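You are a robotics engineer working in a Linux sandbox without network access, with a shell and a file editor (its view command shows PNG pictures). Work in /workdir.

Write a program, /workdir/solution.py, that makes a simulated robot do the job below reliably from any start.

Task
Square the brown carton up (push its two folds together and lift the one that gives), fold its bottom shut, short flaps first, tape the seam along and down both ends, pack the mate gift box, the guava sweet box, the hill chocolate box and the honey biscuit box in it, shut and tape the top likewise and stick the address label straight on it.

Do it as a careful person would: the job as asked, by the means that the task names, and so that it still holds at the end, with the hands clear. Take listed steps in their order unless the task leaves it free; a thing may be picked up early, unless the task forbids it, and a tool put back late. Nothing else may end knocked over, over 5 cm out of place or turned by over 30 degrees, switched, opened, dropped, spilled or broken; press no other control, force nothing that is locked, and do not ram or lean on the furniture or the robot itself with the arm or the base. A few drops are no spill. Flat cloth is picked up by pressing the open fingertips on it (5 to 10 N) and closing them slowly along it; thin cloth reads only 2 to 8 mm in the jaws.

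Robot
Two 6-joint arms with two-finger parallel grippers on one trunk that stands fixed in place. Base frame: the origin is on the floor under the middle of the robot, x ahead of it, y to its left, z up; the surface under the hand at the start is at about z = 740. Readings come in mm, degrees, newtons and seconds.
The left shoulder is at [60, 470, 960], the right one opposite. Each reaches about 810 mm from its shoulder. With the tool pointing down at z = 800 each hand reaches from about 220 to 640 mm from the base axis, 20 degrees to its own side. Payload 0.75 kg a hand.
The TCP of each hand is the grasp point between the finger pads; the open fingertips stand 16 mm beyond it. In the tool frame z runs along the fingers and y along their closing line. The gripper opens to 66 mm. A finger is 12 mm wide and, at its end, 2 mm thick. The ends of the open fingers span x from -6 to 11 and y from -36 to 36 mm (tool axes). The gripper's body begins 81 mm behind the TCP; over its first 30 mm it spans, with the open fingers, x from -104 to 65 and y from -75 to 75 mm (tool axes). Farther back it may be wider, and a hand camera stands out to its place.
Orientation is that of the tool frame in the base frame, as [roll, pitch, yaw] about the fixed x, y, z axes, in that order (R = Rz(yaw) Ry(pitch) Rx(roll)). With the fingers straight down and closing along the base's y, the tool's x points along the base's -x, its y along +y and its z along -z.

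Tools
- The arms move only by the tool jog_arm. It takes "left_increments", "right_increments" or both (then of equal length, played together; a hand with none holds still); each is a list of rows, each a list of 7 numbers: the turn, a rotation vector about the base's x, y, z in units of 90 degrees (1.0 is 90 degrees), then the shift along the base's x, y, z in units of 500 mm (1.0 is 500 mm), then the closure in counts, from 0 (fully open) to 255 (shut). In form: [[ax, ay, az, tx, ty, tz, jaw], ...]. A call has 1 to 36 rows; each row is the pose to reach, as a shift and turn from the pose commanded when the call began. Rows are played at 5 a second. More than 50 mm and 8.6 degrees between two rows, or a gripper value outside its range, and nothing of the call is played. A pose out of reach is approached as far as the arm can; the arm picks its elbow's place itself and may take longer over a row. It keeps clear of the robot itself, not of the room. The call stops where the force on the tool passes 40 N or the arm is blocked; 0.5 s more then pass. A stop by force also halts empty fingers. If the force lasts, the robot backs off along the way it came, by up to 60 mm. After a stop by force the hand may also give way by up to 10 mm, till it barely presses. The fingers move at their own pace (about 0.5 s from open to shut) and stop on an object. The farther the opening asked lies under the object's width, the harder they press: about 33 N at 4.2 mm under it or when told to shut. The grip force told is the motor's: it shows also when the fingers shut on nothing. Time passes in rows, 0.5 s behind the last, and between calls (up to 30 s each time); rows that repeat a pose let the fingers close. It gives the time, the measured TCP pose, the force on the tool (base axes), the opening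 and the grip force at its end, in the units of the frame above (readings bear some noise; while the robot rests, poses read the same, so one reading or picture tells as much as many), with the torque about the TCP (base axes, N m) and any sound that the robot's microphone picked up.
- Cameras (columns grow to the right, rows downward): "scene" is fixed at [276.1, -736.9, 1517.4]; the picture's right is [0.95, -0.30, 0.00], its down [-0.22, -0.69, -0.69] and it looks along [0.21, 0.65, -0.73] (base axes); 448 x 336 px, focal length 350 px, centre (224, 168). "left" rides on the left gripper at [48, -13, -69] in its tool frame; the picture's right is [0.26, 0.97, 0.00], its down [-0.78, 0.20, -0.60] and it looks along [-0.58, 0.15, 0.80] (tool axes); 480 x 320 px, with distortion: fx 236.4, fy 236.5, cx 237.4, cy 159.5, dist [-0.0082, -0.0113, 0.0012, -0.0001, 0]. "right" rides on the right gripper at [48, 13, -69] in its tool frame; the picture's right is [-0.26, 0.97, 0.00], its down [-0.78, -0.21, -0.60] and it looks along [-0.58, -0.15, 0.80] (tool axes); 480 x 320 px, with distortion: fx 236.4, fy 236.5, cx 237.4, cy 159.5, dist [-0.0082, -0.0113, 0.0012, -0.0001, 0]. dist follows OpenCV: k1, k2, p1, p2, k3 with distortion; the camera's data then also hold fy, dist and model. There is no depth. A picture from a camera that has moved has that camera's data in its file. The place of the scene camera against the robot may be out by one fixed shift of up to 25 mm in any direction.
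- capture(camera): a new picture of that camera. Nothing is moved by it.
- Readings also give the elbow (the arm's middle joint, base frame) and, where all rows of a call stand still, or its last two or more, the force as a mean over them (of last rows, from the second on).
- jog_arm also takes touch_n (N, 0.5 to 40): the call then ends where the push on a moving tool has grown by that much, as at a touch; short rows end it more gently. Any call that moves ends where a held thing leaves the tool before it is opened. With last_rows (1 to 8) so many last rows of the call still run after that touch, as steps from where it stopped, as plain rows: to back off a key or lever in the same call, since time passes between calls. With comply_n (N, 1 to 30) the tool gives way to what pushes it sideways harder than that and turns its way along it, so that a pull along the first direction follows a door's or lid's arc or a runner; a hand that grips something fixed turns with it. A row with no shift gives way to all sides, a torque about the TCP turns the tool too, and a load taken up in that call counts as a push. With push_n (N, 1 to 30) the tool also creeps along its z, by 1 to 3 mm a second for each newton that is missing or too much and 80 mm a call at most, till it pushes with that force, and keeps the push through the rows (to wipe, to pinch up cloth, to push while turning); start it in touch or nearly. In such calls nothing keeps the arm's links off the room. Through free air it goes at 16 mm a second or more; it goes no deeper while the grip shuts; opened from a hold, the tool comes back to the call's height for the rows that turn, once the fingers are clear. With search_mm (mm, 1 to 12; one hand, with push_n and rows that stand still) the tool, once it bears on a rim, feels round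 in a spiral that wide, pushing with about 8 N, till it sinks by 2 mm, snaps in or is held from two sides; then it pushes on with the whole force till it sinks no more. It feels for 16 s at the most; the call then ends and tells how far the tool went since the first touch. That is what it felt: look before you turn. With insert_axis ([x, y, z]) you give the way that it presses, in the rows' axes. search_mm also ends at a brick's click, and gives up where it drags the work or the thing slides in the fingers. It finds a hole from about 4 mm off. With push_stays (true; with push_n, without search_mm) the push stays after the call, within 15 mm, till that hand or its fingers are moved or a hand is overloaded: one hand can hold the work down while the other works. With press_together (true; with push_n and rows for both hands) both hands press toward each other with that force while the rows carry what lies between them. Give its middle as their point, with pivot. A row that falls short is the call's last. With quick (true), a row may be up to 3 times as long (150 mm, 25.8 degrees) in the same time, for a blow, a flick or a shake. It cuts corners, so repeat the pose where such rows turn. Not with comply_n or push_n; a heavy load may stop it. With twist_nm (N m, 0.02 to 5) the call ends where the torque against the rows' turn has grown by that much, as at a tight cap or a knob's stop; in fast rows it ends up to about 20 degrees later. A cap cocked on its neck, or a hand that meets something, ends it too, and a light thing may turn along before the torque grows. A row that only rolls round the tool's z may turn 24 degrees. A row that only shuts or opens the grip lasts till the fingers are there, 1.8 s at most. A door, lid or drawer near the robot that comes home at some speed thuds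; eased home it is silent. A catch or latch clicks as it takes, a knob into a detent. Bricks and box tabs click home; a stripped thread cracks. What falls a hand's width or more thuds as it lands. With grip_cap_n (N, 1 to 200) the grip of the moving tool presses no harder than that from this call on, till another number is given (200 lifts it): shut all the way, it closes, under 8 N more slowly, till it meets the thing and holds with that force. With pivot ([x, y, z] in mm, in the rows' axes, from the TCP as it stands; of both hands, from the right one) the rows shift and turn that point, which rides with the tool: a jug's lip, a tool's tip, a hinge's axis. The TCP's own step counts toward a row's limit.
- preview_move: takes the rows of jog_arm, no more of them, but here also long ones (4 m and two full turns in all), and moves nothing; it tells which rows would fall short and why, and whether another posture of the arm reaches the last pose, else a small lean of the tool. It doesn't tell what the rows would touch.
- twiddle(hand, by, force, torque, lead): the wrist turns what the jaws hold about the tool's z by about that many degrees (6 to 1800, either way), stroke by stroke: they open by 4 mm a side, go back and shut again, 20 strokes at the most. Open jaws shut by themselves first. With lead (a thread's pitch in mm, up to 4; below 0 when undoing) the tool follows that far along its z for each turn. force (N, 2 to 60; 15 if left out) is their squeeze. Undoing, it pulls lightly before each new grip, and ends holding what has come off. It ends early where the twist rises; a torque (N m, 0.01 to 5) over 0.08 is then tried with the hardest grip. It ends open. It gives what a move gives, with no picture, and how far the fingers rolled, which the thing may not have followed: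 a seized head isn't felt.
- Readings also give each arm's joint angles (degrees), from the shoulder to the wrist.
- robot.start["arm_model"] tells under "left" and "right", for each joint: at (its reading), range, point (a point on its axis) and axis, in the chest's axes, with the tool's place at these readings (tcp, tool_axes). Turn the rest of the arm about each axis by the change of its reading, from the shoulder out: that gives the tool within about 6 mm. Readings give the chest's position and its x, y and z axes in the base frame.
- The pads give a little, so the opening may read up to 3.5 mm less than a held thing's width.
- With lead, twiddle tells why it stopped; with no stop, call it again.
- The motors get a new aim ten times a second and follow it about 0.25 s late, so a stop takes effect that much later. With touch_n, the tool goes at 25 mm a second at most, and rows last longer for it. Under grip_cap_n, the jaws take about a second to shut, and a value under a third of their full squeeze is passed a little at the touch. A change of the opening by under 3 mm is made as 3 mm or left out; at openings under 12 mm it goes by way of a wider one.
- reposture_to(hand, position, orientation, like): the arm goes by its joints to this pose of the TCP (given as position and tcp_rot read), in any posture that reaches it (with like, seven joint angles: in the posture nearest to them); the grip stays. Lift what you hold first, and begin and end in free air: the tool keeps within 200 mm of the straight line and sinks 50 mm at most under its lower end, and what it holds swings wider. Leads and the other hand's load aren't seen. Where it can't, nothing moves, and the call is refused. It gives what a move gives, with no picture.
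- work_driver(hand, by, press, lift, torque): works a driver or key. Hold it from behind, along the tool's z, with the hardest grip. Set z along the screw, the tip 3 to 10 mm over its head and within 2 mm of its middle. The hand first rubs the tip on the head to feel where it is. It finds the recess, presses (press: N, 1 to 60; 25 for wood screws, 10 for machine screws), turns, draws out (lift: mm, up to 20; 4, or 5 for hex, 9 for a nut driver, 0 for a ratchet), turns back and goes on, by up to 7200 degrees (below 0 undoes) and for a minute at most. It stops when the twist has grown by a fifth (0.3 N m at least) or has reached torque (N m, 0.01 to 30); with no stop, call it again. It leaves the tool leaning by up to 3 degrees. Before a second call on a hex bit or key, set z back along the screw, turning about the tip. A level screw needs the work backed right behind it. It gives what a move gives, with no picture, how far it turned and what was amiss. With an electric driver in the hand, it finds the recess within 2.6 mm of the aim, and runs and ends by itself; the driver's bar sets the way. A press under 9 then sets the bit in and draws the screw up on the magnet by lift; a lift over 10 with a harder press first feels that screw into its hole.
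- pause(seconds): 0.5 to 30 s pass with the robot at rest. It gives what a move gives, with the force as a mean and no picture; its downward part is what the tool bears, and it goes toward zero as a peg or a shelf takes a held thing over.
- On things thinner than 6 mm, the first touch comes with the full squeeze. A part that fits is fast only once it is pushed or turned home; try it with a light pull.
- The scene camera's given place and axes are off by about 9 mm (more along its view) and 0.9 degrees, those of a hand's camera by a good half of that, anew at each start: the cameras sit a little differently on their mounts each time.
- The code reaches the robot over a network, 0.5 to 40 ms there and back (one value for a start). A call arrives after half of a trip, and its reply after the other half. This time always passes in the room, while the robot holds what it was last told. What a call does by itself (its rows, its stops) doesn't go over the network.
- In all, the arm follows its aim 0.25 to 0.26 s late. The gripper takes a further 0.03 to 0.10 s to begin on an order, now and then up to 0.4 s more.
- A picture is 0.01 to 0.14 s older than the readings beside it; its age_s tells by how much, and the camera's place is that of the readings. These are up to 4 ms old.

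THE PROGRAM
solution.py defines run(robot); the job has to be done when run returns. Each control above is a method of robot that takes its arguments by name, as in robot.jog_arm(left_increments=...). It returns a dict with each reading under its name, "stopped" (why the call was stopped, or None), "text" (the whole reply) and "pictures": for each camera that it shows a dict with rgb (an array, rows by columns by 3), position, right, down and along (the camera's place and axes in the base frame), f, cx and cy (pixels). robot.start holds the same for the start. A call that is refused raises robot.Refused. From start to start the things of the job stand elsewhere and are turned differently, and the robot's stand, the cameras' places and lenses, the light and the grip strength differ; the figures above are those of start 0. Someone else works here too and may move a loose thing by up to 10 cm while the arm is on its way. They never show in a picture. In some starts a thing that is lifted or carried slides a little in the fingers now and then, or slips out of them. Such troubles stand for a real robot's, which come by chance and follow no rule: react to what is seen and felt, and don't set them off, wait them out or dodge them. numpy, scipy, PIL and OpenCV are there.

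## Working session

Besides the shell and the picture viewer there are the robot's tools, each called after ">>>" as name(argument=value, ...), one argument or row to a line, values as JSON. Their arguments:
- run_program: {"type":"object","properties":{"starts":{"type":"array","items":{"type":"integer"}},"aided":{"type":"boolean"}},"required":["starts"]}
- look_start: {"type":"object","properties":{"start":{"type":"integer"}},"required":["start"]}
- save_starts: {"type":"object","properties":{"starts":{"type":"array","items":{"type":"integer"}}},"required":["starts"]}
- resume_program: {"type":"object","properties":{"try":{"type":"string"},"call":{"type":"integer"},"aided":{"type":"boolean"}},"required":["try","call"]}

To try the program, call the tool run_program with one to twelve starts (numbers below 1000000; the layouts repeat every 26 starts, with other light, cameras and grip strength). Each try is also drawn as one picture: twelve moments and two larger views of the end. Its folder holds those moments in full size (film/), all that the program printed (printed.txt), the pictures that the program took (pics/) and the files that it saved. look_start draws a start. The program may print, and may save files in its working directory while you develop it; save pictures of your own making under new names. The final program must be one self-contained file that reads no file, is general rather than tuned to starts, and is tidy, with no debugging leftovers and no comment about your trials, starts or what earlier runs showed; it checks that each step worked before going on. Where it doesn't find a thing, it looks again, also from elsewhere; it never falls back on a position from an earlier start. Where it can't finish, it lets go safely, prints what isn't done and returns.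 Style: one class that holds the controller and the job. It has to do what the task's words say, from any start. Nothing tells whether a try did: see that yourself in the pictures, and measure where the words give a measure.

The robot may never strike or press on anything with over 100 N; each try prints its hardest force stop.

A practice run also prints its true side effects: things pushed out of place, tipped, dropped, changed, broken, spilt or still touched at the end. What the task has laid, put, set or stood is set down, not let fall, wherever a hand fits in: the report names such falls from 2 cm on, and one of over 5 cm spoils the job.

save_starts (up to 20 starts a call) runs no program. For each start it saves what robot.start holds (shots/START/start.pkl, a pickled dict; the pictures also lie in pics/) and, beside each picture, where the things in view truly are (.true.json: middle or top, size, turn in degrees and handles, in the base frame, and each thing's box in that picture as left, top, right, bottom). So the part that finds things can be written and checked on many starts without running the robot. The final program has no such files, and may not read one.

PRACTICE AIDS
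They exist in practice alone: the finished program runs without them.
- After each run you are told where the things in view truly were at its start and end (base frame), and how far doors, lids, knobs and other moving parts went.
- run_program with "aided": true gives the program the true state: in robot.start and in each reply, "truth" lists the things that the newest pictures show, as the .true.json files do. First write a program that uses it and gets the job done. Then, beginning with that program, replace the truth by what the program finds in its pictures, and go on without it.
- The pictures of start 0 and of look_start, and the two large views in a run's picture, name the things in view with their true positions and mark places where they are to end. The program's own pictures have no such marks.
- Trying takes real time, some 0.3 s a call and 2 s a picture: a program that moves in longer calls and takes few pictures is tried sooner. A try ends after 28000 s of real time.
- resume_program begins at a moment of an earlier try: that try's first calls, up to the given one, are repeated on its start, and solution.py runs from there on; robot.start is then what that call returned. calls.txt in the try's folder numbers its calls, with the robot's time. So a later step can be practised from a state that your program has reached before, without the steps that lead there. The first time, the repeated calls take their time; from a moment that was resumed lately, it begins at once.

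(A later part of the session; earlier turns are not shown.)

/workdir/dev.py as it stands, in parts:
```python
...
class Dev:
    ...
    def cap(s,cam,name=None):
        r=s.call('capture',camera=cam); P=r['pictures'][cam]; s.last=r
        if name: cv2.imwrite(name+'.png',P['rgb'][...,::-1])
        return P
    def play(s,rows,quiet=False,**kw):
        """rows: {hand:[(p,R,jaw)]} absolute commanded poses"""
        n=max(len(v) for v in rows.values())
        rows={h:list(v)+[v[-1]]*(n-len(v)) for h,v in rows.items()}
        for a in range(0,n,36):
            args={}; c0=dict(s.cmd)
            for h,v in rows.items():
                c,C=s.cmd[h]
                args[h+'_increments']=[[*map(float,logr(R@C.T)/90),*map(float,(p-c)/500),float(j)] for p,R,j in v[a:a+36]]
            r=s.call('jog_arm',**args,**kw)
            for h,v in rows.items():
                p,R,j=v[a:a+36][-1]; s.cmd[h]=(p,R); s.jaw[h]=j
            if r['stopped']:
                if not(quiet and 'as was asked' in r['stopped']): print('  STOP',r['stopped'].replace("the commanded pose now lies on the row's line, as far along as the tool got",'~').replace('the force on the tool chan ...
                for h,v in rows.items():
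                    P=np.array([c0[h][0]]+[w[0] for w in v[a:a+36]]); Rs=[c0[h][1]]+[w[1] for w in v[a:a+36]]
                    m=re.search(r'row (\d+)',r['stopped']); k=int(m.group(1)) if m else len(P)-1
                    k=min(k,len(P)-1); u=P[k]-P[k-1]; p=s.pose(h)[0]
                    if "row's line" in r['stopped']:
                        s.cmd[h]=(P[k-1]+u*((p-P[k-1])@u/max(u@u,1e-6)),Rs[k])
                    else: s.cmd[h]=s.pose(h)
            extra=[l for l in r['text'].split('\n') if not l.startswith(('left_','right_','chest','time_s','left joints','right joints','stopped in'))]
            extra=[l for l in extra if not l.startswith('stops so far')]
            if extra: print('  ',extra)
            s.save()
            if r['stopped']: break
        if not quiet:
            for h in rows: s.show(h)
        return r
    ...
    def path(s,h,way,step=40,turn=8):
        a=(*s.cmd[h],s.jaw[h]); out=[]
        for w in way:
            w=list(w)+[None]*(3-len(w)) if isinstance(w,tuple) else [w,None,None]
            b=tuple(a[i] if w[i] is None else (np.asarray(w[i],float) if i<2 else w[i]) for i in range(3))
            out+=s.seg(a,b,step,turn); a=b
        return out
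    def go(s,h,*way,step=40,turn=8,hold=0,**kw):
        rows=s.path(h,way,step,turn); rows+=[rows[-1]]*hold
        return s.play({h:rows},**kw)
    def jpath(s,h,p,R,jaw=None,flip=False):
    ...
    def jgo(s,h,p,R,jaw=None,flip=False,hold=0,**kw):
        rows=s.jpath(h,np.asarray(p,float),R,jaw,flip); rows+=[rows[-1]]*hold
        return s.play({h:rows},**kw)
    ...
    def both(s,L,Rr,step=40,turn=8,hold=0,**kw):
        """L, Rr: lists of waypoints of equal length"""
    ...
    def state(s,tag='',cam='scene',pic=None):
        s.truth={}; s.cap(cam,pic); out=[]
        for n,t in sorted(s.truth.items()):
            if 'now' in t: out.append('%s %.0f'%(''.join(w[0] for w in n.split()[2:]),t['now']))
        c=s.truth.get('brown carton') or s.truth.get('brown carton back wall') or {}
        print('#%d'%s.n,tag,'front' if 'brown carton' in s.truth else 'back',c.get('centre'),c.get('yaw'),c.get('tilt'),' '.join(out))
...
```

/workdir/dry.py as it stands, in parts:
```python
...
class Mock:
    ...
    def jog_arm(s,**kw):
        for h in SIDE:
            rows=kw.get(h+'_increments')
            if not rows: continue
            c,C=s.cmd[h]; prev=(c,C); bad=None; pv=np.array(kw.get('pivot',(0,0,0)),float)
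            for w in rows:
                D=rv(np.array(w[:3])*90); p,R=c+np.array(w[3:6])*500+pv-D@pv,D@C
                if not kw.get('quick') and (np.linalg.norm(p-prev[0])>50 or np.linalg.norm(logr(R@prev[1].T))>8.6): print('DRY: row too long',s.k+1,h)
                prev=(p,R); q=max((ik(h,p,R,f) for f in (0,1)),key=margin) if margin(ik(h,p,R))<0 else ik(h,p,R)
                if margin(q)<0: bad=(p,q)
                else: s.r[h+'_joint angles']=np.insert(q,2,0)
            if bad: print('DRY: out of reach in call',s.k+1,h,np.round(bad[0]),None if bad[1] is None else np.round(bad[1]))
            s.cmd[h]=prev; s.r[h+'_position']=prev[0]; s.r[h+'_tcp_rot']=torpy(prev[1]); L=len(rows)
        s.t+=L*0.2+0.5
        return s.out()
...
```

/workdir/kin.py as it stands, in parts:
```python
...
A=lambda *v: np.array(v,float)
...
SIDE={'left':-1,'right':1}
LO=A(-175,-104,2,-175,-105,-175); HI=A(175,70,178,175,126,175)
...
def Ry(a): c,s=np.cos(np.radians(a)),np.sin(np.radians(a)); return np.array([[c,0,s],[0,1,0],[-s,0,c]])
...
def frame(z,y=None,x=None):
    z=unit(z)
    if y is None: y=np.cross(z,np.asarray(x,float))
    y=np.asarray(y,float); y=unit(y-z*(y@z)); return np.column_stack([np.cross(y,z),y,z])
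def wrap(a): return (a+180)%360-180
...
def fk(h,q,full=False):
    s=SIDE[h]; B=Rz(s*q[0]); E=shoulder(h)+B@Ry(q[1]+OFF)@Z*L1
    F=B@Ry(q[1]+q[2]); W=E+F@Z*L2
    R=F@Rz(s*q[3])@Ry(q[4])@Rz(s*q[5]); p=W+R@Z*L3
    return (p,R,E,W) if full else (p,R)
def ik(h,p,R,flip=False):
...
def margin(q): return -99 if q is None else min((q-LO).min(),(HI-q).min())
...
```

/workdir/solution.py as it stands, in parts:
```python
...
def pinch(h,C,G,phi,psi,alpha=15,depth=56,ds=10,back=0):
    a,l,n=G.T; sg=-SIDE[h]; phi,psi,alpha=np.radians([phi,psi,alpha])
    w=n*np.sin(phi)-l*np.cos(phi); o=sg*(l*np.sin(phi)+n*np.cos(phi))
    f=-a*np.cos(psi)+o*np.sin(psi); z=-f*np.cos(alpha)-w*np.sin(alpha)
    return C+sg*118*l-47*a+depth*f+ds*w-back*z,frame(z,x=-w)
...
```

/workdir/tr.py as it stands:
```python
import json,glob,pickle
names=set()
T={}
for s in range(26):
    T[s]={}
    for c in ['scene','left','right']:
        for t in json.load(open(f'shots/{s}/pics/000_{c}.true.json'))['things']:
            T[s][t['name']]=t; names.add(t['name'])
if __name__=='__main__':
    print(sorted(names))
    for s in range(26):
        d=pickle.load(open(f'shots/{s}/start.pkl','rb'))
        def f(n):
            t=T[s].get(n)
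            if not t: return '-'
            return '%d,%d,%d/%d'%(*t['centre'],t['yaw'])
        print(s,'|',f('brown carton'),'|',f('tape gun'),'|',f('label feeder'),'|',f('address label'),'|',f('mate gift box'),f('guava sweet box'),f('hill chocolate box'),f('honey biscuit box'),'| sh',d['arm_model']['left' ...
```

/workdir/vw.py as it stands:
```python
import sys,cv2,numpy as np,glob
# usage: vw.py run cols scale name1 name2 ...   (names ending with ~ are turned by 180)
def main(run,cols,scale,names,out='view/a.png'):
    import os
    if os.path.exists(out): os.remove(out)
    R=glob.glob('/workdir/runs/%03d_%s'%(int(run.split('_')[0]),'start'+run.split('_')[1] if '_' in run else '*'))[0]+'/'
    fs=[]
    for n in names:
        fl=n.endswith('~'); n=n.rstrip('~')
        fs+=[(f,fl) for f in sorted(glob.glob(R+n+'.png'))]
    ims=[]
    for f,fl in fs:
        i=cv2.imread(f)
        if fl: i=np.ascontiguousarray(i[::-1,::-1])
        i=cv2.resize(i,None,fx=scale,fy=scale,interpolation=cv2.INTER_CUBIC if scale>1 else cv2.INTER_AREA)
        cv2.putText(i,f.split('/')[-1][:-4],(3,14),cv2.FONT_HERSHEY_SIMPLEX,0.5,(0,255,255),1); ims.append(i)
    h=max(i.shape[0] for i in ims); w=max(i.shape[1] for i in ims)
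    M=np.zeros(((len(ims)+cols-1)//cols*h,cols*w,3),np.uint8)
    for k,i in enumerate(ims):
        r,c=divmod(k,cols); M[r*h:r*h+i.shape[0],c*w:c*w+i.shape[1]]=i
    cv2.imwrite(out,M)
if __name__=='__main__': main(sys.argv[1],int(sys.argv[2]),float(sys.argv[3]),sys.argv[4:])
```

>>> resume_program(
  try="025_start13",
  call=36,
  aided=true,
)

```text
start 13: the program ran to its end; ended at 62 s after 17 calls; force stops 0; side effects: none; picture: runs/028_start13/film.png
truly, at the start (base frame, mm): brown carton middle [417.0, -67.0, 742.0], turned -90.0 degrees; mate gift box middle [360.0, 134.0, 760.0], turned 50.0 degrees; brown carton inside top [372.0, -67.0, 828.0], turned -90.0 degrees; guava sweet box middle [309.0, 264.0, 757.0], turned -138.0 degrees; hill chocolate box middle [490.0, 172.0, 753.0], turned -16.0 degrees; honey biscuit box middle [434.0, 314.0, 760.0], turned -30.0 degrees; address label middle [613.0, 115.0, 815.0], turned -76.0 degrees; brown carton left bottom flap middle [327.0, -31.0, 749.0], turned to 0.0 degrees (shut 90.0, open 0.0); brown carton front bottom flap middle [323.0, -66.0, 742.0], turned to 0.0 degrees (shut 90.0, open 0.0); brown carton left wall middle [417.0, -32.0, 749.0], turned to 2.0 degrees (shut 90.0, open 0.0); brown carton left top flap middle [507.0, -32.0, 749.0], turned to 0.0 degrees (shut 90.0, open 0.0); brown carton back bottom flap middle [322.0, -236.0, 752.0], turned to 0.0 degrees (shut 90.0, open 0.0); brown carton front top flap middle [510.0, -68.0, 742.0], turned to 0.0 degrees (shut 90.0, open 0.0); brown carton back wall middle [416.0, -237.0, 752.0], turned to 178.0 degrees (shut 90.0, open 0.0); brown carton back top flap middle [509.0, -237.0, 752.0], turned to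 0.0 degrees (shut 90.0, open 0.0); label feeder middle [638.0, 121.0, 777.0], turned -76.0 degrees
truly, at the end (base frame, mm): mate gift box middle [360.0, 134.0, 760.0], turned 50.0 degrees; guava sweet box middle [309.0, 264.0, 757.0], turned -138.0 degrees; hill chocolate box middle [490.0, 172.0, 753.0], turned -16.0 degrees; honey biscuit box middle [434.0, 314.0, 760.0], turned -30.0 degrees; address label middle [613.0, 115.0, 815.0], turned -76.0 degrees; brown carton back bottom flap middle [329.0, -156.0, 907.0], turned to 0.1 degrees (shut 90.0, open 0.0); brown carton back wall middle [422.0, -155.0, 907.0], turned to 108.6 degrees (shut 90.0, open 0.0); brown carton left bottom flap middle [332.0, -7.0, 825.0], turned to -0.0 degrees (shut 90.0, open 0.0); brown carton left wall middle [422.0, -6.0, 825.0], turned to 71.4 degrees (shut 90.0, open 0.0); brown carton back top flap middle [516.0, -155.0, 907.0], turned to 0.1 degrees (shut 90.0, open 0.0); brown carton right bottom flap middle [333.0, -250.0, 823.0], turned to -0.0 degrees (shut 90.0, open 0.0); brown carton right wall middle [423.0, -250.0, 824.0], turned to 71.4 degrees (shut 90.0, open 0.0); brown carton left top flap middle [512.0, -6.0, 825.0], turned to -0.0 degrees (shut 90.0, open 0.0); brown carton right top flap middle [513.0, -249.0, 823.0], turned to -0.0 degrees (shut 90.0, open 0.0); brown carton front bottom flap middle [328.0, -102.0, 742.0], turned to 0.0 degrees (shut 90.0, open 0.0); red tape gun middle [469.0, -462.0, 769.0], turned 33.0 degrees
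truly, parts that move: brown carton left bottom flap turns from 90 (shut) to 0 (open) degrees: 0 at the start, 0 to 0 on the way, -0 at the end; brown carton front bottom flap turns from 90 (shut) to 0 (open) degrees: 0 at the start, 0 to 0 on the way, 0 at the end; brown carton left wall turns from 90 (shut) to 0 (open) degrees: 2 at the start, 2 to 71.4 on the way, 71.4 at the end; brown carton left top flap turns from 90 (shut) to 0 (open) degrees: 0 at the start, 0 to 0 on the way, -0 at the end; brown carton back bottom flap turns from 90 (shut) to 0 (open) degrees: 0 at the start, 0 to 0.1 on the way, 0.1 at the end; brown carton front top flap turns from 90 (shut) to 0 (open) degrees: 0 at the start, 0 to 0 on the way, 0 at the end; brown carton back wall turns from 90 (shut) to 0 (open) degrees: 178 at the start, 108.6 to 178 on the way, 108.6 at the end; brown carton back top flap turns from 90 (shut) to 0 (open) degrees: 0 at the start, 0 to 0.1 on the way, 0.1 at the end
   ['right hand out of reach, approached as far as the arm can: row 2 (row 2: joint 6 at its end (1 is at the shoulder); short by 37.0 mm and 0.0 degrees)']
#39  l p [252.9  12.  948.6] e [ 2.   0.1 75.5] [ 0.2 -0.2 -1.1] F [-0.4 -1.6  2.8] w 65.5 q [ 89  27 101 -82  70 105]
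#39  r p [ 252.9 -284.8  962.3] e [  2.    2.2 110.8] [-0.2 -1.   1. ] F [0.3 1.2 3.6] w 66.0 q [  87  -12  168 -108   73  175]
#40 near front [422.0, -101.0, 742.0] -90.0 0 bbf 0 btf 0 bw 109 fbf 0 lbf -0 ltf -0 lw 71 rbf -0 rtf -0 rw 71
   ['right hand out of reach, approached as far as the arm can: row 1 (row 1: joint 6 at its end (1 is at the shoulder); short by 7.0 mm and 0.0 degrees)']
#42  l p [261.3  10.5 939.4] e [-59.6  10.1 100.7] [ 0.7 -0.3 -1.6] F [-0.7  4.3  2.6] w 65.5 q [ 88  28 102 -83  68 106]
#42  r p [ 257.3 -283.8  959.9] e [-63.6 -20.8 130.7] [-1.1 -1.2  1.3] F [-2.3 -0.3 -1.3] w 66.0 q [  84  -11  168 -111   72  175]
#43 in front [422.0, -101.0, 742.0] -90.0 0 bbf 0 btf 0 bw 109 fbf 0 lbf -0 ltf -0 lw 71 rbf -0 rtf -0 rw 71
#44  l p [261.3   9.3 939.5] e [-59.6   8.9 100.8] [ 0.6 -0.2 -1.9] F [-0.8  2.2  1.3] w 0.0 q [ 88  28 102 -83  68 106]
#44  r p [ 257.7 -283.7  959.4] e [-63.2 -20.7 130.2] [-1.  -0.8  1.2] F [-0.7  0.5 -2.9] w 0.0 q [  84  -11  168 -111   72  175]
#45 held front [422.0, -101.0, 742.0] -90.0 0 bbf 0 btf 0 bw 109 fbf 0 lbf -0 ltf -0 lw 71 rbf -0 rtf -0 rw 71
#47 mid front [422.0, -101.0, 742.0] -90.0 0 bbf 0 btf 0 bw 109 fbf 0 lbf -0 ltf -0 lw 71 rbf -0 rtf -0 rw 71
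#48  l p [ 341.8   59.7 1087.5] e [-60.2   7.6  97.6] [ 0.2 -0.3  1. ] F [-7.   4.7 -3. ] w 0.0 q [42 18 69 36 82 37]
#48  r p [ 337.3 -267.5 1117. ] e [-64.7 -19.4 127.1] [0.6 0.3 0. ] F [-5.8 -2.4 -3.2] w 0.0 q [15 -3 91 38 98 14]
#49 up front [422.0, -101.0, 742.0] -90.0 0 bbf 0 btf 0 bw 109 fbf 0 lbf -0 ltf -0 lw 71 rbf -0 rtf -0 rw 71
#50  l p [ 343.1   58.1 1072.3] e [-58.9   6.  102.4] [-0.3 -0.6  0.7] F [ 0.7 -1.1  2.5] w 0.0 q [42 18 72 36 79 34]
#50  r p [ 338.9 -266.4 1100.6] e [-63.1 -18.3 130.7] [ 0.9 -0.  -0.1] F [1.7 0.9 2.7] w 0.0 q [15 -3 94 38 95 12]
#51 down front [422.0, -101.0, 742.0] -90.0 0 bbf 0 btf 0 bw 109 fbf 0 lbf -0 ltf -0 lw 71 rbf -0 rtf -0 rw 71
#53 free front [422.0, -101.0, 742.0] -90.0 0 bbf 0 btf 0 bw 109 fbf 0 lbf -0 ltf -0 lw 71 rbf -0 rtf -0 rw 71
```

```bash
cd /workdir; python3 - <<'E'
import re
s=open('dry.py').read()
old=s[s.index("                prev=(p,R); q=max("):s.index("            if bad: print")]
new='''                prev=(p,R); q0=np.delete(s.r[h+'_joint angles'],2); c_=[ik(h,p,R,f) for f in (0,1)]
                if c_[0] is None: bad=(p,None); continue
                q=min((q0+wrap(v-q0) for v in c_),key=lambda v:np.abs(v-q0).sum())
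                if margin(q)<3: bad=(p,q)
                s.r[h+'_joint angles']=np.insert(np.clip(q,LO,HI),2,0)
                Wp=fk(h,q,1)[3]
                for nm,pt in (('wrist',Wp-Z*35),('lump',p+R@A(-120,0,-95)),('lump',p+R@A(-120,0,-140)),('cam',p+R@A(72,0,-69)),('rail',p+R@A(0,75,-95)-Z*20),('rail',p+R@A(0,-75,-95)-Z*20)):
                    if pt[2]<742 or (pt[0]<195 and pt[2]<838): hit=(nm,np.round(pt))
'''
s=s.replace(old,new).replace("prev=(c,C); bad=None;","prev=(c,C); bad=None; hit=None;").replace("            if bad: print","            if hit: print('DRY: hits table/platform in call',s.k+1,h,hit)\n            if bad: print")
open('dry.py','w').write(s)
s=open('dev.py').read()
s=s.replace("            if extra: print('  ',extra)\n","            if extra: print('  ',extra)\n            if any('out of reach' in l for l in extra): raise RuntimeError('out of reach')\n")
open('dev.py','w').write(s)
E
python3 dry.py 13 25 36
cat > /tmp/s.py <<'E'
import sys; sys.path.insert(0,'/workdir')
from solution import *
C=A(422,-128,824.5); G=np.eye(3)
for psi in (-10,0,15,30,45):
  for al in (10,25,40):
    print(psi,al,*[np.round(ik(h,*pinch(h,C,G,71,psi,alpha=al,back=b))).astype(int) for h in SIDE for b in (60,0)])
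E
python3 /tmp/s.py
```

```text
DRY: hits table/platform in call 3 left ('cam', array([169.,  50., 831.]))
DRY: hits table/platform in call 3 right ('rail', array([ 182., -386.,  823.]))
DRY: out of reach in call 3 right [ 251. -287.  851.] [  88.   37.  164. -113.   89.  218.]
DRY: hits table/platform in call 6 left ('rail', array([190., -50., 838.]))
DRY: hits table/platform in call 6 right ('wrist', array([ 135., -327.,  827.]))
DRY: out of reach in call 6 right [ 321. -263.  829.] [  62.   40.  155. -137.   91.  209.]
DRY: hits table/platform in call 8 right ('wrist', array([ 135., -327.,  827.]))
DRY: out of reach in call 8 right [ 321. -263.  829.] [  62.   40.  155. -137.   91.  209.]
DRY: out of reach in call 10 right [ 323. -264.  876.] [  57.   12.  160. -142.   64.  177.]
calls 17 time 22 pics 8
-10 10 [ 89  67  57 -78  96 106] [ 83  66  61 -82  91 108] [  88   30  139  -83   78 -172] [  75   33  138  -97   76 -170]
-10 25 [ 87  63  52 -65  94  98] [ 82  62  57 -68  88 100] [ 83  14 146 -86  63 179] [  71   22  143 -100   59 -176]
-10 40 [ 84  61  43 -52  96  89] [ 79  61  51 -54  88  92] [ 73   0 148 -83  45 161] [  63   12  145 -101   40  174]
0 10 [ 90  55  78 -81  86 114] [ 83  56  78 -86  81 114] [  89   34  148  -95   81 -159] [  73   36  145 -110   81 -159]
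0 25 [ 87  51  73 -67  82 102] [ 81  53  74 -71  76 103] [  83   15  155 -102   64 -169] [  68   23  150 -118   63 -166]
0 40 [ 84  49  64 -52  83  90] [ 79  52  67 -55  76  91] [  70   -2  157 -103   42  172] [  59   12  151 -123   41 -174]
15 10 [ 88  42 102 -92  71 123] [ 81  46  97 -97  66 123] [  84   47  159 -113   96 -138] [  64   45  153 -133   97 -149]
15 25 [ 86  37  96 -74  64 105] [ 79  42  92 -79  59 106] [  74   25  167 -131   79 -151] [  58   30  158 -146   77 -156]
15 40 [ 82  36  86 -54  65  85] [ 77  41  84 -58  59  86] [  57   -1  168 -146   45 -167] [  48   15  158 -158   50 -161]
30 10 [  83   31  120 -110   58  133] [  76   37  111 -116   53  132] [  53   67  162 -150  134 -142] [  43   54  155 -167  118 -157]
30 25 [ 81  25 112 -85  47 106] [ 75  33 105 -90  43 108] [  37   43  171 -179  110 -162] [  37   38  161 -179   94 -163]
30 40 [ 77  25 100 -55  48  76] [ 73  33  96 -59  43  77] [  26    7  171  165   60 -161] [  31   20  161  170   62 -161]
45 10 [  72   22  131 -138   45  146] [  67   31  120 -142   42  146] [ -1  67 156 122 121 158] [ 17  57 151 147 118 178]
45 25 [  71   17  122 -100   28  108] [  67   27  113 -108   26  113] [ -5  44 164 127  96 171] [  13   42  156  145   94 -177]
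45 40 [ 70  18 108 -49  33  56] [ 67  28 103 -54  28  59] [  -2   15  165  125   65 -166] [  13   25  157  141   66 -166]
```

```bash
cd /workdir; cat >> dev.py <<'E'
def wallpose(h,C,G,phi,gap,ds=35,tau=30,da=0,cam=1):
    """both fingertips across an end wall; G=(axis bottom->top, long to the left, front->back)"""
    a,l,n=G.T; sg=-SIDE[h]; phi,tau=np.radians([phi,tau])
    w=n*np.sin(phi)-l*np.cos(phi); o=sg*(l*np.sin(phi)+n*np.cos(phi))
    z=-o*np.cos(tau)+a*np.sin(tau); R=frame(z,x=cam*a)
    return C+sg*(118+gap)*l+2*o+ds*w+da*a-R@A(0,0,16),R
E
cat > /tmp/s.py <<'E'
import sys; sys.path.insert(0,'/workdir')
from dev import *
def f(q): return None if q is None else np.round(q).astype(int)
for cam in (1,-1):
  for tau in (15,30):
    print('cam',cam,'tau',tau)
    for C,th,phi in ((A(422,-128,824.5),0,80),(A(422,-128,824.5),0,90),(A(400,-110,920),45,90),(A(380,-100,877),90,90)):
        print('  ',th,phi,*[f(ik(h,*wallpose(h,C,Ry(th),phi,0,tau=tau,cam=cam))) for h in SIDE])
E
python3 /tmp/s.py; tail -3 runs/025_start13/calls.txt | cut -c1-200
```

```text
cam 1 tau 15
   0 80 [ 42  42 104 138  53 110] [  2  47 124 108  97 101]
   0 90 [ 41  47 104 143  66 107] [  3  40 127 107  86 103]
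   45 90 [ 38  29 106 121  49 173] [  6  18 126  97  72 171]
   90 90 [  34   38  101  107   56 -139] [   7   30  119   88   74 -148]
cam 1 tau 30
   0 80 [ 50  40 109 167  51  91] [  7  46 134 128  99  95]
   0 90 [ 49  45 109 168  65  95] [  8  38 137 128  87  94]
   45 90 [ 43  22 108 126  29 172] [ 10   8 132 101  53 174]
   90 90 [  37   33   97   86   44 -119] [  10   22  118   77   61 -134]
cam -1 tau 15
   0 80 [ 42  42 104 138  53 -70] [  2  47 124 108  97 -79]
   0 90 [ 41  47 104 143  66 -73] [  3  40 127 107  86 -77]
   45 90 [ 38  29 106 121  49  -7] [  6  18 126  97  72  -9]
   90 90 [ 34  38 101 107  56  41] [  7  30 119  88  74  32]
cam -1 tau 30
   0 80 [ 50  40 109 167  51 -89] [  7  46 134 128  99 -85]
   0 90 [ 49  45 109 168  65 -85] [  8  38 137 128  87 -86]
   45 90 [ 43  22 108 126  29  -8] [ 10   8 132 101  53  -6]
   90 90 [37 33 97 86 44 61] [ 10  22 118  77  61  46]
36 40.7 s capture
37 56.2 s pause
38 56.2 s capture
```

```bash
cd /workdir; cat > solution.py <<'E'
import sys; sys.path.insert(0,'/workdir')
from dev import *
def run(robot):
    d=Dev(robot,(25,36))
    C=A(422,-128,824.5); G=np.eye(3)
    d.go('right',d.c('right')+A(0,-60,0),quiet=True)
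    def at(h,*a,j=0,dz=0,**k):
        p,R=wallpose(h,*a,cam=-1,tau=25,**k); return (p+Z*dz,R,j)
    d.play({h:d.jpath(h,*at(h,C,G,80,45,dz=120)) for h in SIDE},quiet=True)
    d.both(*[[at(h,C,G,80,30)] for h in SIDE],hold=1); d.state('near',pic='a1')
    d.both(*[[at(h,C,G,82,0),at(h,C+A(0,27,0),G,90,-15)] for h in SIDE],step=8,hold=1); d.state('held',pic='a3')
    def c(th,m): a=np.radians(th); return A(C[0]-30*th/90,-100,740+137*np.sin(a)+87*np.cos(a)+m)
    d.both(*[[at(h,c(th,20),Ry(th),90,-15) for th in (0,15,30,45)] for h in SIDE],step=20,turn=6,quiet=True); d.state('mid',pic='a4')
    d.both(*[[at(h,c(th,20),Ry(th),90,-15) for th in (60,75,90)] for h in SIDE],step=20,turn=6,hold=1); d.state('up',pic='a5')
    d.both(*[[at(h,c(90,0),Ry(90),90,-15)] for h in SIDE],step=8,hold=2); d.state('down')
    d.both(*[[at(h,c(90,0),Ry(90),90,30)] for h in SIDE],step=10,hold=2,quiet=True); d.state('free',pic='a6')
E
python3 dry.py 13 25 36
```

```text
calls 14 time 16 pics 6
```

>>> resume_program(
  try="025_start13",
  call=36,
  aided=true,
)

```text
start 13: the program ran to its end; ended at 57 s after 14 calls; force stops 0; side effects: none; picture: runs/029_start13/film.png
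truly, at the start (base frame, mm): brown carton middle [417.0, -67.0, 742.0], turned -90.0 degrees; mate gift box middle [360.0, 134.0, 760.0], turned 50.0 degrees; brown carton inside top [372.0, -67.0, 828.0], turned -90.0 degrees; guava sweet box middle [309.0, 264.0, 757.0], turned -138.0 degrees; hill chocolate box middle [490.0, 172.0, 753.0], turned -16.0 degrees; honey biscuit box middle [434.0, 314.0, 760.0], turned -30.0 degrees; address label middle [613.0, 115.0, 815.0], turned -76.0 degrees; brown carton left bottom flap middle [327.0, -31.0, 749.0], turned to 0.0 degrees (shut 90.0, open 0.0); brown carton front bottom flap middle [323.0, -66.0, 742.0], turned to 0.0 degrees (shut 90.0, open 0.0); brown carton left wall middle [417.0, -32.0, 749.0], turned to 2.0 degrees (shut 90.0, open 0.0); brown carton left top flap middle [507.0, -32.0, 749.0], turned to 0.0 degrees (shut 90.0, open 0.0); brown carton back bottom flap middle [322.0, -236.0, 752.0], turned to 0.0 degrees (shut 90.0, open 0.0); brown carton front top flap middle [510.0, -68.0, 742.0], turned to 0.0 degrees (shut 90.0, open 0.0); brown carton back wall middle [416.0, -237.0, 752.0], turned to 178.0 degrees (shut 90.0, open 0.0); brown carton back top flap middle [509.0, -237.0, 752.0], turned to 0.0 degrees (shut 90.0, open 0.0); label feeder middle [638.0, 121.0, 777.0], turned -76.0 degrees
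truly, at the end (base frame, mm): brown carton middle [379.0, 22.0, 742.0], turned -91.0 degrees; mate gift box middle [369.0, 195.0, 760.0], turned 27.0 degrees; guava sweet box middle [309.0, 264.0, 757.0], turned -138.0 degrees; hill chocolate box middle [490.0, 173.0, 753.0], turned -16.0 degrees; honey biscuit box middle [434.0, 314.0, 760.0], turned -30.0 degrees; address label middle [613.0, 115.0, 815.0], turned -76.0 degrees; brown carton left wall middle [380.0, 79.0, 801.0], turned to 40.6 degrees (shut 90.0, open 0.0); brown carton left top flap middle [470.0, 76.0, 800.0], turned to 0.0 degrees (shut 90.0, open 0.0); brown carton right top flap middle [464.0, -166.0, 797.0], turned to -0.1 degrees (shut 90.0, open 0.0); brown carton right wall middle [374.0, -164.0, 798.0], turned to 40.6 degrees (shut 90.0, open 0.0); brown carton left bottom flap middle [290.0, 81.0, 801.0], turned to 0.0 degrees (shut 90.0, open 0.0); brown carton back top flap middle [469.0, -109.0, 856.0], turned to 0.3 degrees (shut 90.0, open 0.0); brown carton back wall middle [375.0, -107.0, 856.0], turned to 139.4 degrees (shut 90.0, open 0.0); brown carton front bottom flap middle [285.0, 24.0, 742.0], turned to 1.0 degrees (shut 90.0, open 0.0); brown carton right bottom flap middle [284.0, -161.0, 797.0], turned to -0.1 degrees (shut 90.0, open 0.0); brown carton back bottom flap middle [282.0, -105.0, 856.0], turned to 0.2 degrees (shut 90.0, open 0.0)
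truly, parts that move: brown carton left bottom flap turns from 90 (shut) to 0 (open) degrees: 0 at the start, 0 to 0 on the way, 0 at the end; brown carton front bottom flap turns from 90 (shut) to 0 (open) degrees: 0 at the start, 0 to 1.2 on the way, 1 at the end; brown carton left wall turns from 90 (shut) to 0 (open) degrees: 2 at the start, 2 to 88.3 on the way, 40.6 at the end; brown carton left top flap turns from 90 (shut) to 0 (open) degrees: 0 at the start, 0 to 0 on the way, 0 at the end; brown carton back bottom flap turns from 90 (shut) to 0 (open) degrees: 0 at the start, 0 to 0.2 on the way, 0.2 at the end; brown carton front top flap turns from 90 (shut) to 0 (open) degrees: 0 at the start, 0 to 1 on the way, 1 at the end; brown carton back wall turns from 90 (shut) to 0 (open) degrees: 178 at the start, 91.7 to 178 on the way, 139.4 at the end; brown carton back top flap turns from 90 (shut) to 0 (open) degrees: 0 at the start, 0 to 0.3 on the way, 0.3 at the end
#39  l p [414.1  33.6 860.5] e [-1.1  3.4 -1.3] [0.  0.2 1.5] F [-3.2  3.6  4.3] w 65.5 q [ 44  38 114 157  55 -84]
#39  r p [ 415.5 -296.1  856.7] e [0.3 2.2 0.6] [ 0.9  0.2 -1.3] F [-2.2 -0.4  4.5] w 66.0 q [  0  47 132 116  99 -84]
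#40 near front [422.0, -101.0, 742.0] -90.0 0 bbf 0 btf 0 bw 109 fbf 0 lbf -0 ltf -0 lw 71 rbf -0 rtf -0 rw 71
#41  l p [442.   41.5 859.9] e [26.8 23.   0.4] [-0.  -0.1  5.6] F [-0.4 14.7  5.1] w 64.6 q [ 42  45 110 161  66 -82]
#41  r p [ 445.9 -261.8  858.1] e [ 30.7 -41.3  -1.4] [ 1.2 -0.2 -9.3] F [  2.4 -21.7  -1.4] w 64.9 q [  9  40 133 133  86 -84]
#42 held front [453.0, -113.0, 742.0] -88.0 0 bbf 0 btf 0 bw 92 fbf 0 lbf -0 ltf -0 lw 88 rbf -0 rtf -0 rw 88
#44 mid front [420.0, -56.0, 796.0] -74.0 27 bbf 0 btf 0 bw 136 lbf 0 ltf 0 lw 44 rbf -0 rtf 0 rw 44
#45  l p [423.2  18.  904.5] e [-3.8 -1.5  0.7] [ 1.9 -0.4  0.8] F [-5.9  4.4  2.2] w 65.5 q [37 33 94 88 44 62]
#45  r p [ 425.5 -218.3  901.6] e [-1.5  1.2 -2.2] [-1.9 -0.4 -1.5] F [-5.6 -1.7  1. ] w 66.0 q [ 12  22 116  80  62  47]
#46 up front [378.0, -13.0, 774.0] -92.0 16 bbf 0 btf 0 bw 140 fbf 1 lbf 0 ltf 0 lw 40 rbf -0 rtf 0 rw 40
#47  l p [424.3  17.1 888.4] e [-2.7 -2.4  4.6] [ 1.7 -0.2  1.1] F [-3.1  1.4  4.5] w 65.5 q [37 36 94 91 45 59]
#47  r p [ 425.5 -217.9  883.3] e [-1.5  1.6 -0.5] [-1.9 -0.2 -1.1] F [-2.  -1.6  1.8] w 66.0 q [ 12  25 116  81  62  44]
#48 down front [382.0, -10.0, 773.0] -90.0 15 bbf 0 btf 0 bw 146 fbf 1 lbf 0 ltf 0 lw 34 rbf -0 rtf 0 rw 34
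#50 free front [379.0, 22.0, 742.0] -91.0 0 bbf 0 btf 0 bw 139 fbf 1 lbf 0 ltf 0 lw 41 rbf -0 rtf -0 rw 41
```

```bash
cd /workdir; python3 vw.py 29 2 1.5 a1 a3 a4 a5
```

```text
(no output)
```

View /workdir/view/a.png

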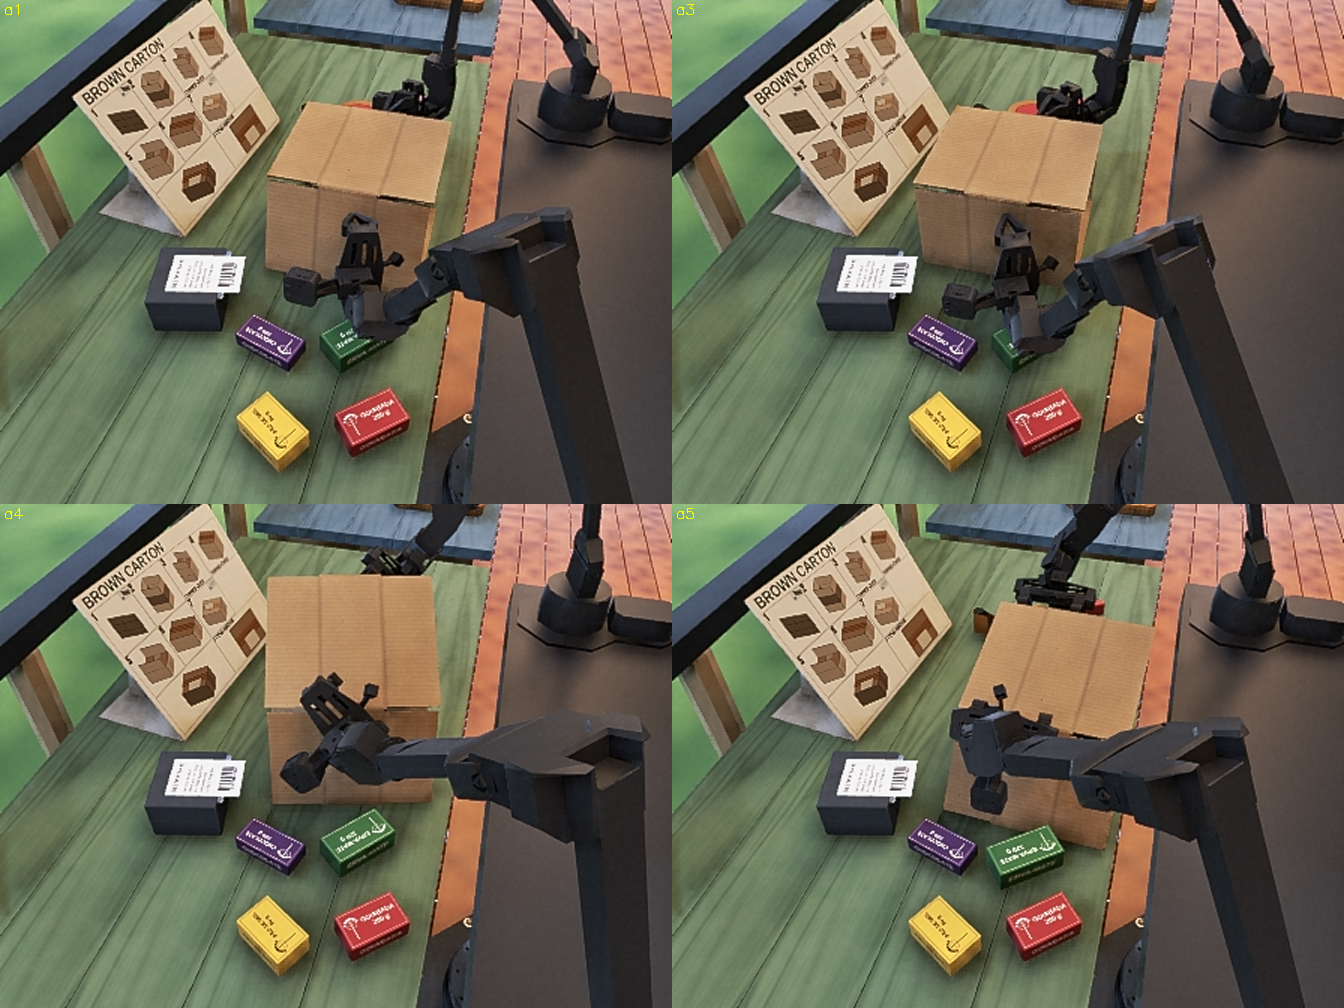

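```bash
cd /workdir; cat > solution.py <<'E'
import sys; sys.path.insert(0,'/workdir')
from dev import *
def run(robot):
    d=Dev(robot,(29,41))
    C=A(422,-128,824.5); G=np.eye(3)
    def at(h,*a,j=0,dz=0,**k):
        p,R=wallpose(h,*a,cam=-1,tau=25,**k); return (p+Z*dz,R,j)
    g=-5
    def c(th,m): a=np.radians(th); return A(C[0]-30*th/90,-100,740+137*np.sin(a)+87*np.cos(a)+m)
    d.both(*[[at(h,c(0,-2),G,90,g)] for h in SIDE],hold=1); d.state('eased',pic='a0'); d.cap('left','l0'); d.cap('right','r0')
    for k,(th,m) in enumerate([(0,15),(0,35),(15,30),(30,30),(45,30)]):
        d.both(*[[at(h,c(th,m),Ry(th),90,g)] for h in SIDE],step=12,turn=4,hold=1); d.state('%d'%th,pic='a%d'%(k+1))
E
python3 dry.py 13 29 41
```

```text
calls 14 time 8 pics 8
```

>>> resume_program(
  try="029_start13",
  call=41,
  aided=true,
)

```text
start 13: the program ran to its end; ended at 56 s after 14 calls; force stops 0; side effects: parcel right is still touched; parcel back is still touched; parcel does not stay where it was left; picture: runs/030_start13/film.png
truly, at the start (base frame, mm): brown carton middle [417.0, -67.0, 742.0], turned -90.0 degrees; mate gift box middle [360.0, 134.0, 760.0], turned 50.0 degrees; brown carton inside top [372.0, -67.0, 828.0], turned -90.0 degrees; guava sweet box middle [309.0, 264.0, 757.0], turned -138.0 degrees; hill chocolate box middle [490.0, 172.0, 753.0], turned -16.0 degrees; honey biscuit box middle [434.0, 314.0, 760.0], turned -30.0 degrees; address label middle [613.0, 115.0, 815.0], turned -76.0 degrees; brown carton left bottom flap middle [327.0, -31.0, 749.0], turned to 0.0 degrees (shut 90.0, open 0.0); brown carton front bottom flap middle [323.0, -66.0, 742.0], turned to 0.0 degrees (shut 90.0, open 0.0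); brown carton left wall middle [417.0, -32.0, 749.0], turned to 2.0 degrees (shut 90.0, open 0.0); brown carton left top flap middle [507.0, -32.0, 749.0], turned to 0.0 degrees (shut 90.0, open 0.0); brown carton back bottom flap middle [322.0, -236.0, 752.0], turned to 0.0 degrees (shut 90.0, open 0.0); brown carton front top flap middle [510.0, -68.0, 742.0], turned to 0.0 degrees (shut 90.0, open 0.0); brown carton back wall middle [416.0, -237.0, 752.0], turned to 178.0 degrees (shut 90.0, open 0.0); brown carton back top flap middle [509.0, -237.0, 752.0], turned to 0.0 degrees (shut 90.0, open 0.0); label feeder middle [638.0, 121.0, 777.0], turned -76.0 degrees
truly, at the end (base frame, mm): mate gift box middle [360.0, 134.0, 760.0], turned 50.0 degrees; guava sweet box middle [309.0, 264.0, 757.0], turned -138.0 degrees; hill chocolate box middle [490.0, 172.0, 753.0], turned -16.0 degrees; honey biscuit box middle [434.0, 314.0, 760.0], turned -30.0 degrees; address label middle [613.0, 115.0, 815.0], turned -76.0 degrees; brown carton right wall middle [405.0, -203.0, 916.0], turned to 55.5 degrees (shut 90.0, open 0.0); brown carton right top flap middle [494.0, -188.0, 915.0], turned to 0.0 degrees (shut 90.0, open 0.0); brown carton right bottom flap middle [317.0, -218.0, 915.0], turned to -0.0 degrees (shut 90.0, open 0.0); brown carton left top flap middle [455.0, 35.0, 827.0], turned to -0.0 degrees (shut 90.0, open 0.0); brown carton left wall middle [366.0, 20.0, 827.0], turned to 55.5 degrees (shut 90.0, open 0.0); brown carton back wall middle [389.0, -109.0, 956.0], turned to 124.5 degrees (shut 90.0, open 0.0); brown carton back top flap middle [481.0, -93.0, 956.0], turned to 0.1 degrees (shut 90.0, open 0.0); brown carton back bottom flap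 middle [296.0, -125.0, 956.0], turned to 0.1 degrees (shut 90.0, open 0.0); brown carton left bottom flap middle [278.0, 5.0, 827.0], turned to 0.0 degrees (shut 90.0, open 0.0); brown carton front bottom flap middle [290.0, -90.0, 787.0], turned to 1.0 degrees (shut 90.0, open 0.0); label feeder middle [638.0, 121.0, 777.0], turned -76.0 degrees
truly, parts that move: brown carton left bottom flap turns from 90 (shut) to 0 (open) degrees: 0 at the start, 0 to 0 on the way, 0 at the end; brown carton front bottom flap turns from 90 (shut) to 0 (open) degrees: 0 at the start, 0 to 1 on the way, 1 at the end; brown carton left wall turns from 90 (shut) to 0 (open) degrees: 2 at the start, 2 to 90.8 on the way, 55.5 at the end; brown carton left top flap turns from 90 (shut) to 0 (open) degrees: 0 at the start, 0 to 0 on the way, -0 at the end; brown carton back bottom flap turns from 90 (shut) to 0 (open) degrees: 0 at the start, 0 to 0.1 on the way, 0.1 at the end; brown carton front top flap turns from 90 (shut) to 0 (open) degrees: 0 at the start, 0 to 0 on the way, 0 at the end; brown carton back wall turns from 90 (shut) to 0 (open) degrees: 178 at the start, 89.2 to 178 on the way, 124.5 at the end; brown carton back top flap turns from 90 (shut) to 0 (open) degrees: 0 at the start, 0 to 0.1 on the way, 0.1 at the end
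#42  l p [439.2  47.5 858.9] e [24.  18.  -1.1] [-0.4 -0.1  5.4] F [4.1 7.1 0.4] w 64.2 q [ 42  45 112 161  68 -82]
#42  r p [ 438.4 -256.3  858.7] e [ 23.2 -26.8  -1.3] [ 0.9 -0.3 -7.1] F [  2.2 -12.2  -0.6] w 65.3 q [  9  40 133 131  86 -84]
#43 eased front [447.0, -112.0, 742.0] -90.0 0 bbf 0 btf 0 bw 89 fbf 0 lbf -0 ltf -0 lw 91 rbf -0 rtf -0 rw 91
#46  l p [435.5  49.5 860.4] e [ 20.3  20.  -16.6] [1.2 1.  5. ] F [ 4.   6.2 -7.3] w 65.5 q [ 42  43 113 160  66 -82]
#46  r p [ 433.5 -252.5  871.2] e [ 18.3 -23.   -5.8] [ 0.6  0.1 -6.1] F [  2.9 -11.5  -6.8] w 66.0 q [ 10  37 134 130  84 -83]
#47 0 front [443.0, -105.0, 748.0] -90.0 3 bbf 0 btf 0 bw 94 fbf 0 lbf -0 ltf -0 lw 86 rbf -0 rtf -0 rw 86
#48  l p [433.9  49.9 877. ] e [ 18.7  20.4 -20. ] [1.7 1.3 4.9] F [ 4.2  6.4 -9.3] w 66.0 q [ 42  40 114 160  63 -81]
#48  r p [ 434.3 -251.3  891.3] e [ 19.1 -21.8  -5.7] [ 0.7  0.1 -5.9] F [  3.7 -11.3  -5.7] w 66.0 q [ 10  32 135 130  82 -80]
#49 0 back [443.0, -108.0, 940.0] None None bbf 0 btf 0 bw 95 fbf 0 lbf -0 ltf -0 lw 85 rbf -0 rtf -0 rw 85
#50  l p [435.8  49.9 900.2] e [ 16.3  20.4 -24.9] [2.8 1.5 4.8] F [ 2.   9.2 -8.1] w 66.0 q [ 42  32 115 154  50 -62]
#50  r p [ 436.1 -250.   918.6] e [ 16.6 -20.5  -6.5] [ 0.3  0.2 -6. ] F [  1.9 -11.4  -5.1] w 66.0 q [ 10  22 136 126  70 -58]
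#51 15 front [413.0, -102.0, 791.0] -89.0 16 bbf 0 btf 0 bw 98 fbf 0 lbf -0 ltf -0 lw 82 rbf -0 rtf -0 rw 82
#52  l p [436.2  50.  920.4] e [ 12.6  20.5 -27.1] [3.5 2.  4.4] F [-1.3 12.  -7.4] w 66.0 q [ 40  26 113 142  38 -37]
#52  r p [ 436.3 -248.3  939.5] e [ 12.7 -18.8  -8. ] [-0.6  0.7 -5.6] F [  0.1 -11.8  -5. ] w 65.8 q [ 10  14 134 116  60 -32]
#53 30 front [387.0, -101.0, 818.0] -89.0 29 bbf 0 btf 0 bw 99 fbf 0 lbf -0 ltf -0 lw 81 rbf -0 rtf -0 rw 81
#54  l p [424.5  30.6 942.6] e [ -2.5   1.1 -15.3] [2.3 0.8 1.6] F [-0.6  0.3 -5.1] w 65.5 q [ 41  24 108 123  33  -6]
#54  r p [ 426.  -229.2  948.5] e [-1.   0.3 -9.4] [-0.9  0.9 -2.2] F [ 0.6 -1.  -5.2] w 66.0 q [ 12  11 129 103  56  -6]
#55 45 back [389.0, -109.0, 956.0] None None bbf 0 btf 0 bw 124 fbf 1 lbf 0 ltf -0 lw 56 rbf -0 rtf 0 rw 56
```

```bash
cd /workdir; python3 vw.py 30 3 1 l0 r0 'a?'
```

```text
(no output)
```

View /workdir/view/a.png

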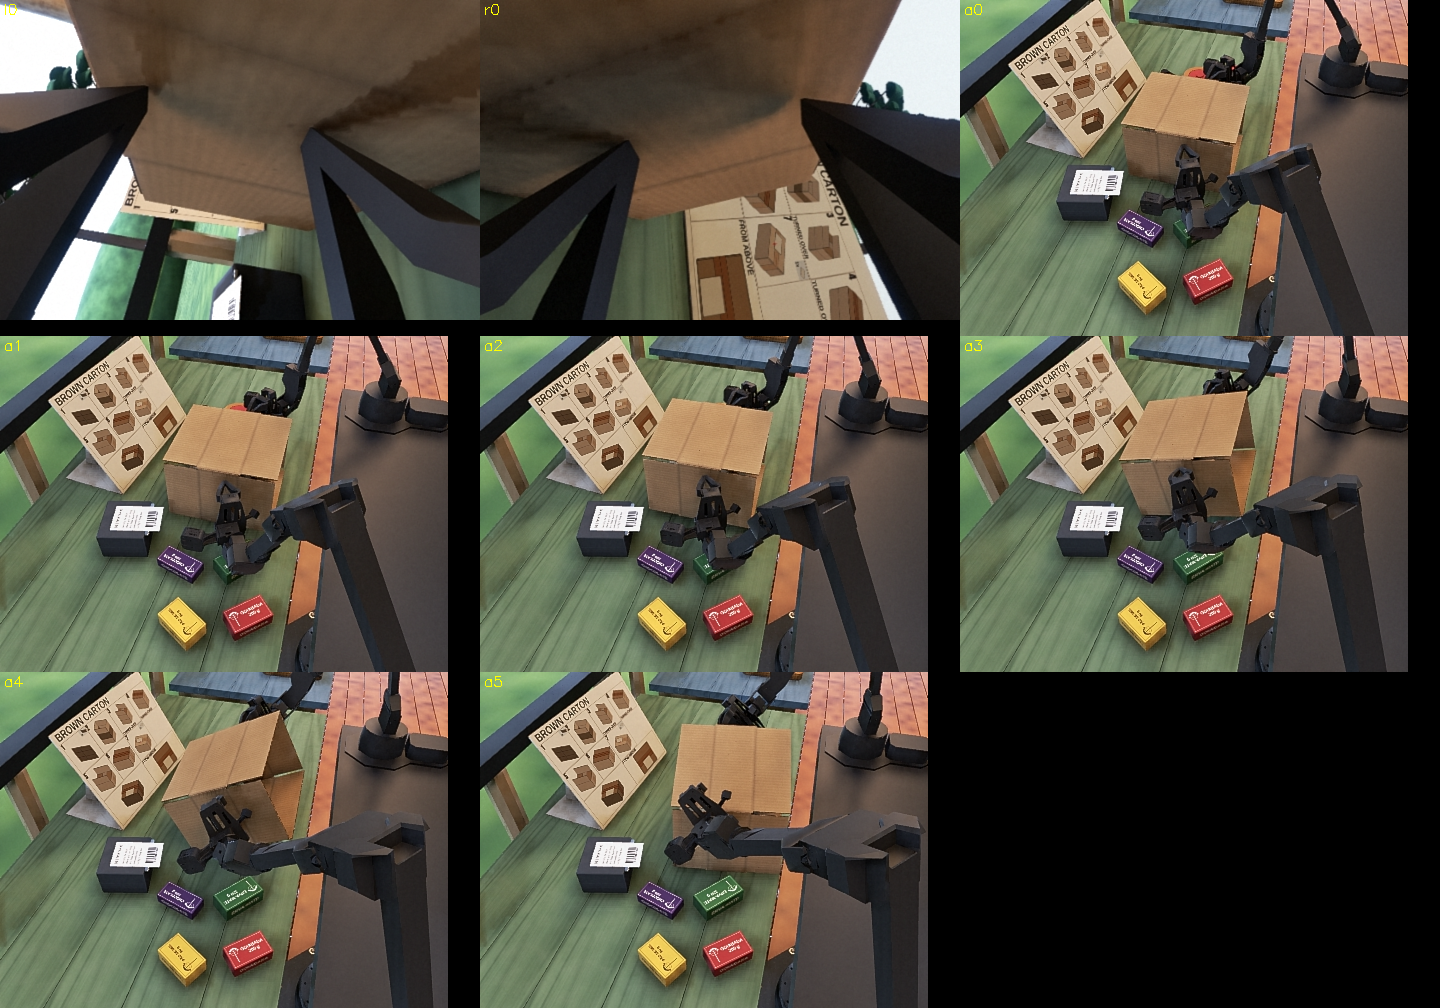

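```bash
cd /workdir; cat > solution.py <<'E'
import sys; sys.path.insert(0,'/workdir')
from dev import *
def flap(H,th,gam=30,depth=56,back=0,dl=0):
    """H: middle of the back flap's hinge"""
    G=Ry(th); a,l,n=G.T; g=np.radians(gam); z=a*np.cos(g)+l*np.sin(g)
    return H-depth*a+dl*l-back*z,frame(z,y=n)
def run(robot):
    d=Dev(robot,(25,36))
    H=A(371,-155,907)
    def at(*a,j=0,dz=0,**k):
        p,R=flap(*a,dl=-10,**k); return (p+Z*dz,R,j)
    d.go('right',d.c('right')+A(0,-60,30),quiet=True)
    d.jgo('right',*at(H,0,back=75,dz=130),quiet=True)
    d.go('right',at(H,0,back=75),hold=1); d.state('near',pic='a1'); d.cap('right','r1')
    d.go('right',at(H,0),step=15,hold=1,quiet=True)
    d.go('right',at(H,0,j=255),hold=4); d.state('held')
    for k,(x,z,th) in enumerate([(365,960,10),(365,1000,35),(400,1000,65),(440,990,90),(450,980,105)]):
        d.go('right',at(A(x,-135,z),th,j=255),step=20,turn=6,hold=2); d.state('%d'%th,pic='a%d'%(k+2))
    for k,(x,z,th) in enumerate([(455,960,100),(460,945,95),(465,928,90)]):
        d.go('right',at(A(x,-135,z),th,j=255),step=10,turn=6,hold=2); d.state('%d'%th)
    d.go('right',at(A(x,-135,z),th),hold=3,quiet=True); d.go('right',at(A(x,-135,z),th,back=80),step=20,quiet=True); d.state('free',pic='a7')
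E
python3 dry.py 13 25 36
```

```text
DRY: hits table/platform in call 4 right ('rail', array([ 168., -250.,  812.]))
DRY: hits table/platform in call 7 right ('rail', array([ 194., -235.,  812.]))
DRY: out of reach in call 14 right [ 376. -145. 1051.] [  43.   -4.  105.   10.   42. -239.]
DRY: out of reach in call 16 right [ 440. -145. 1046.] [  31.   16.   76.   27.   73. -244.]
DRY: out of reach in call 18 right [ 464. -145. 1034.] [  27.   30.   58.   33.   91. -238.]
DRY: out of reach in call 20 right [ 465. -145. 1015.] [  27.   27.   66.   31.   82. -243.]
DRY: out of reach in call 22 right [ 465. -145. 1001.] [  28.   24.   72.   30.   74. -246.]
DRY: out of reach in call 24 right [ 465. -145.  984.] [  29.   22.   79.   29.   66. -250.]
DRY: out of reach in call 26 right [ 465. -145.  984.] [  29.   22.   79.   29.   66. -250.]
DRY: out of reach in call 27 right [ 465. -185. 1053.] [  25.   17.   74.   28.   77. -249.]
calls 28 time 30 pics 12
```

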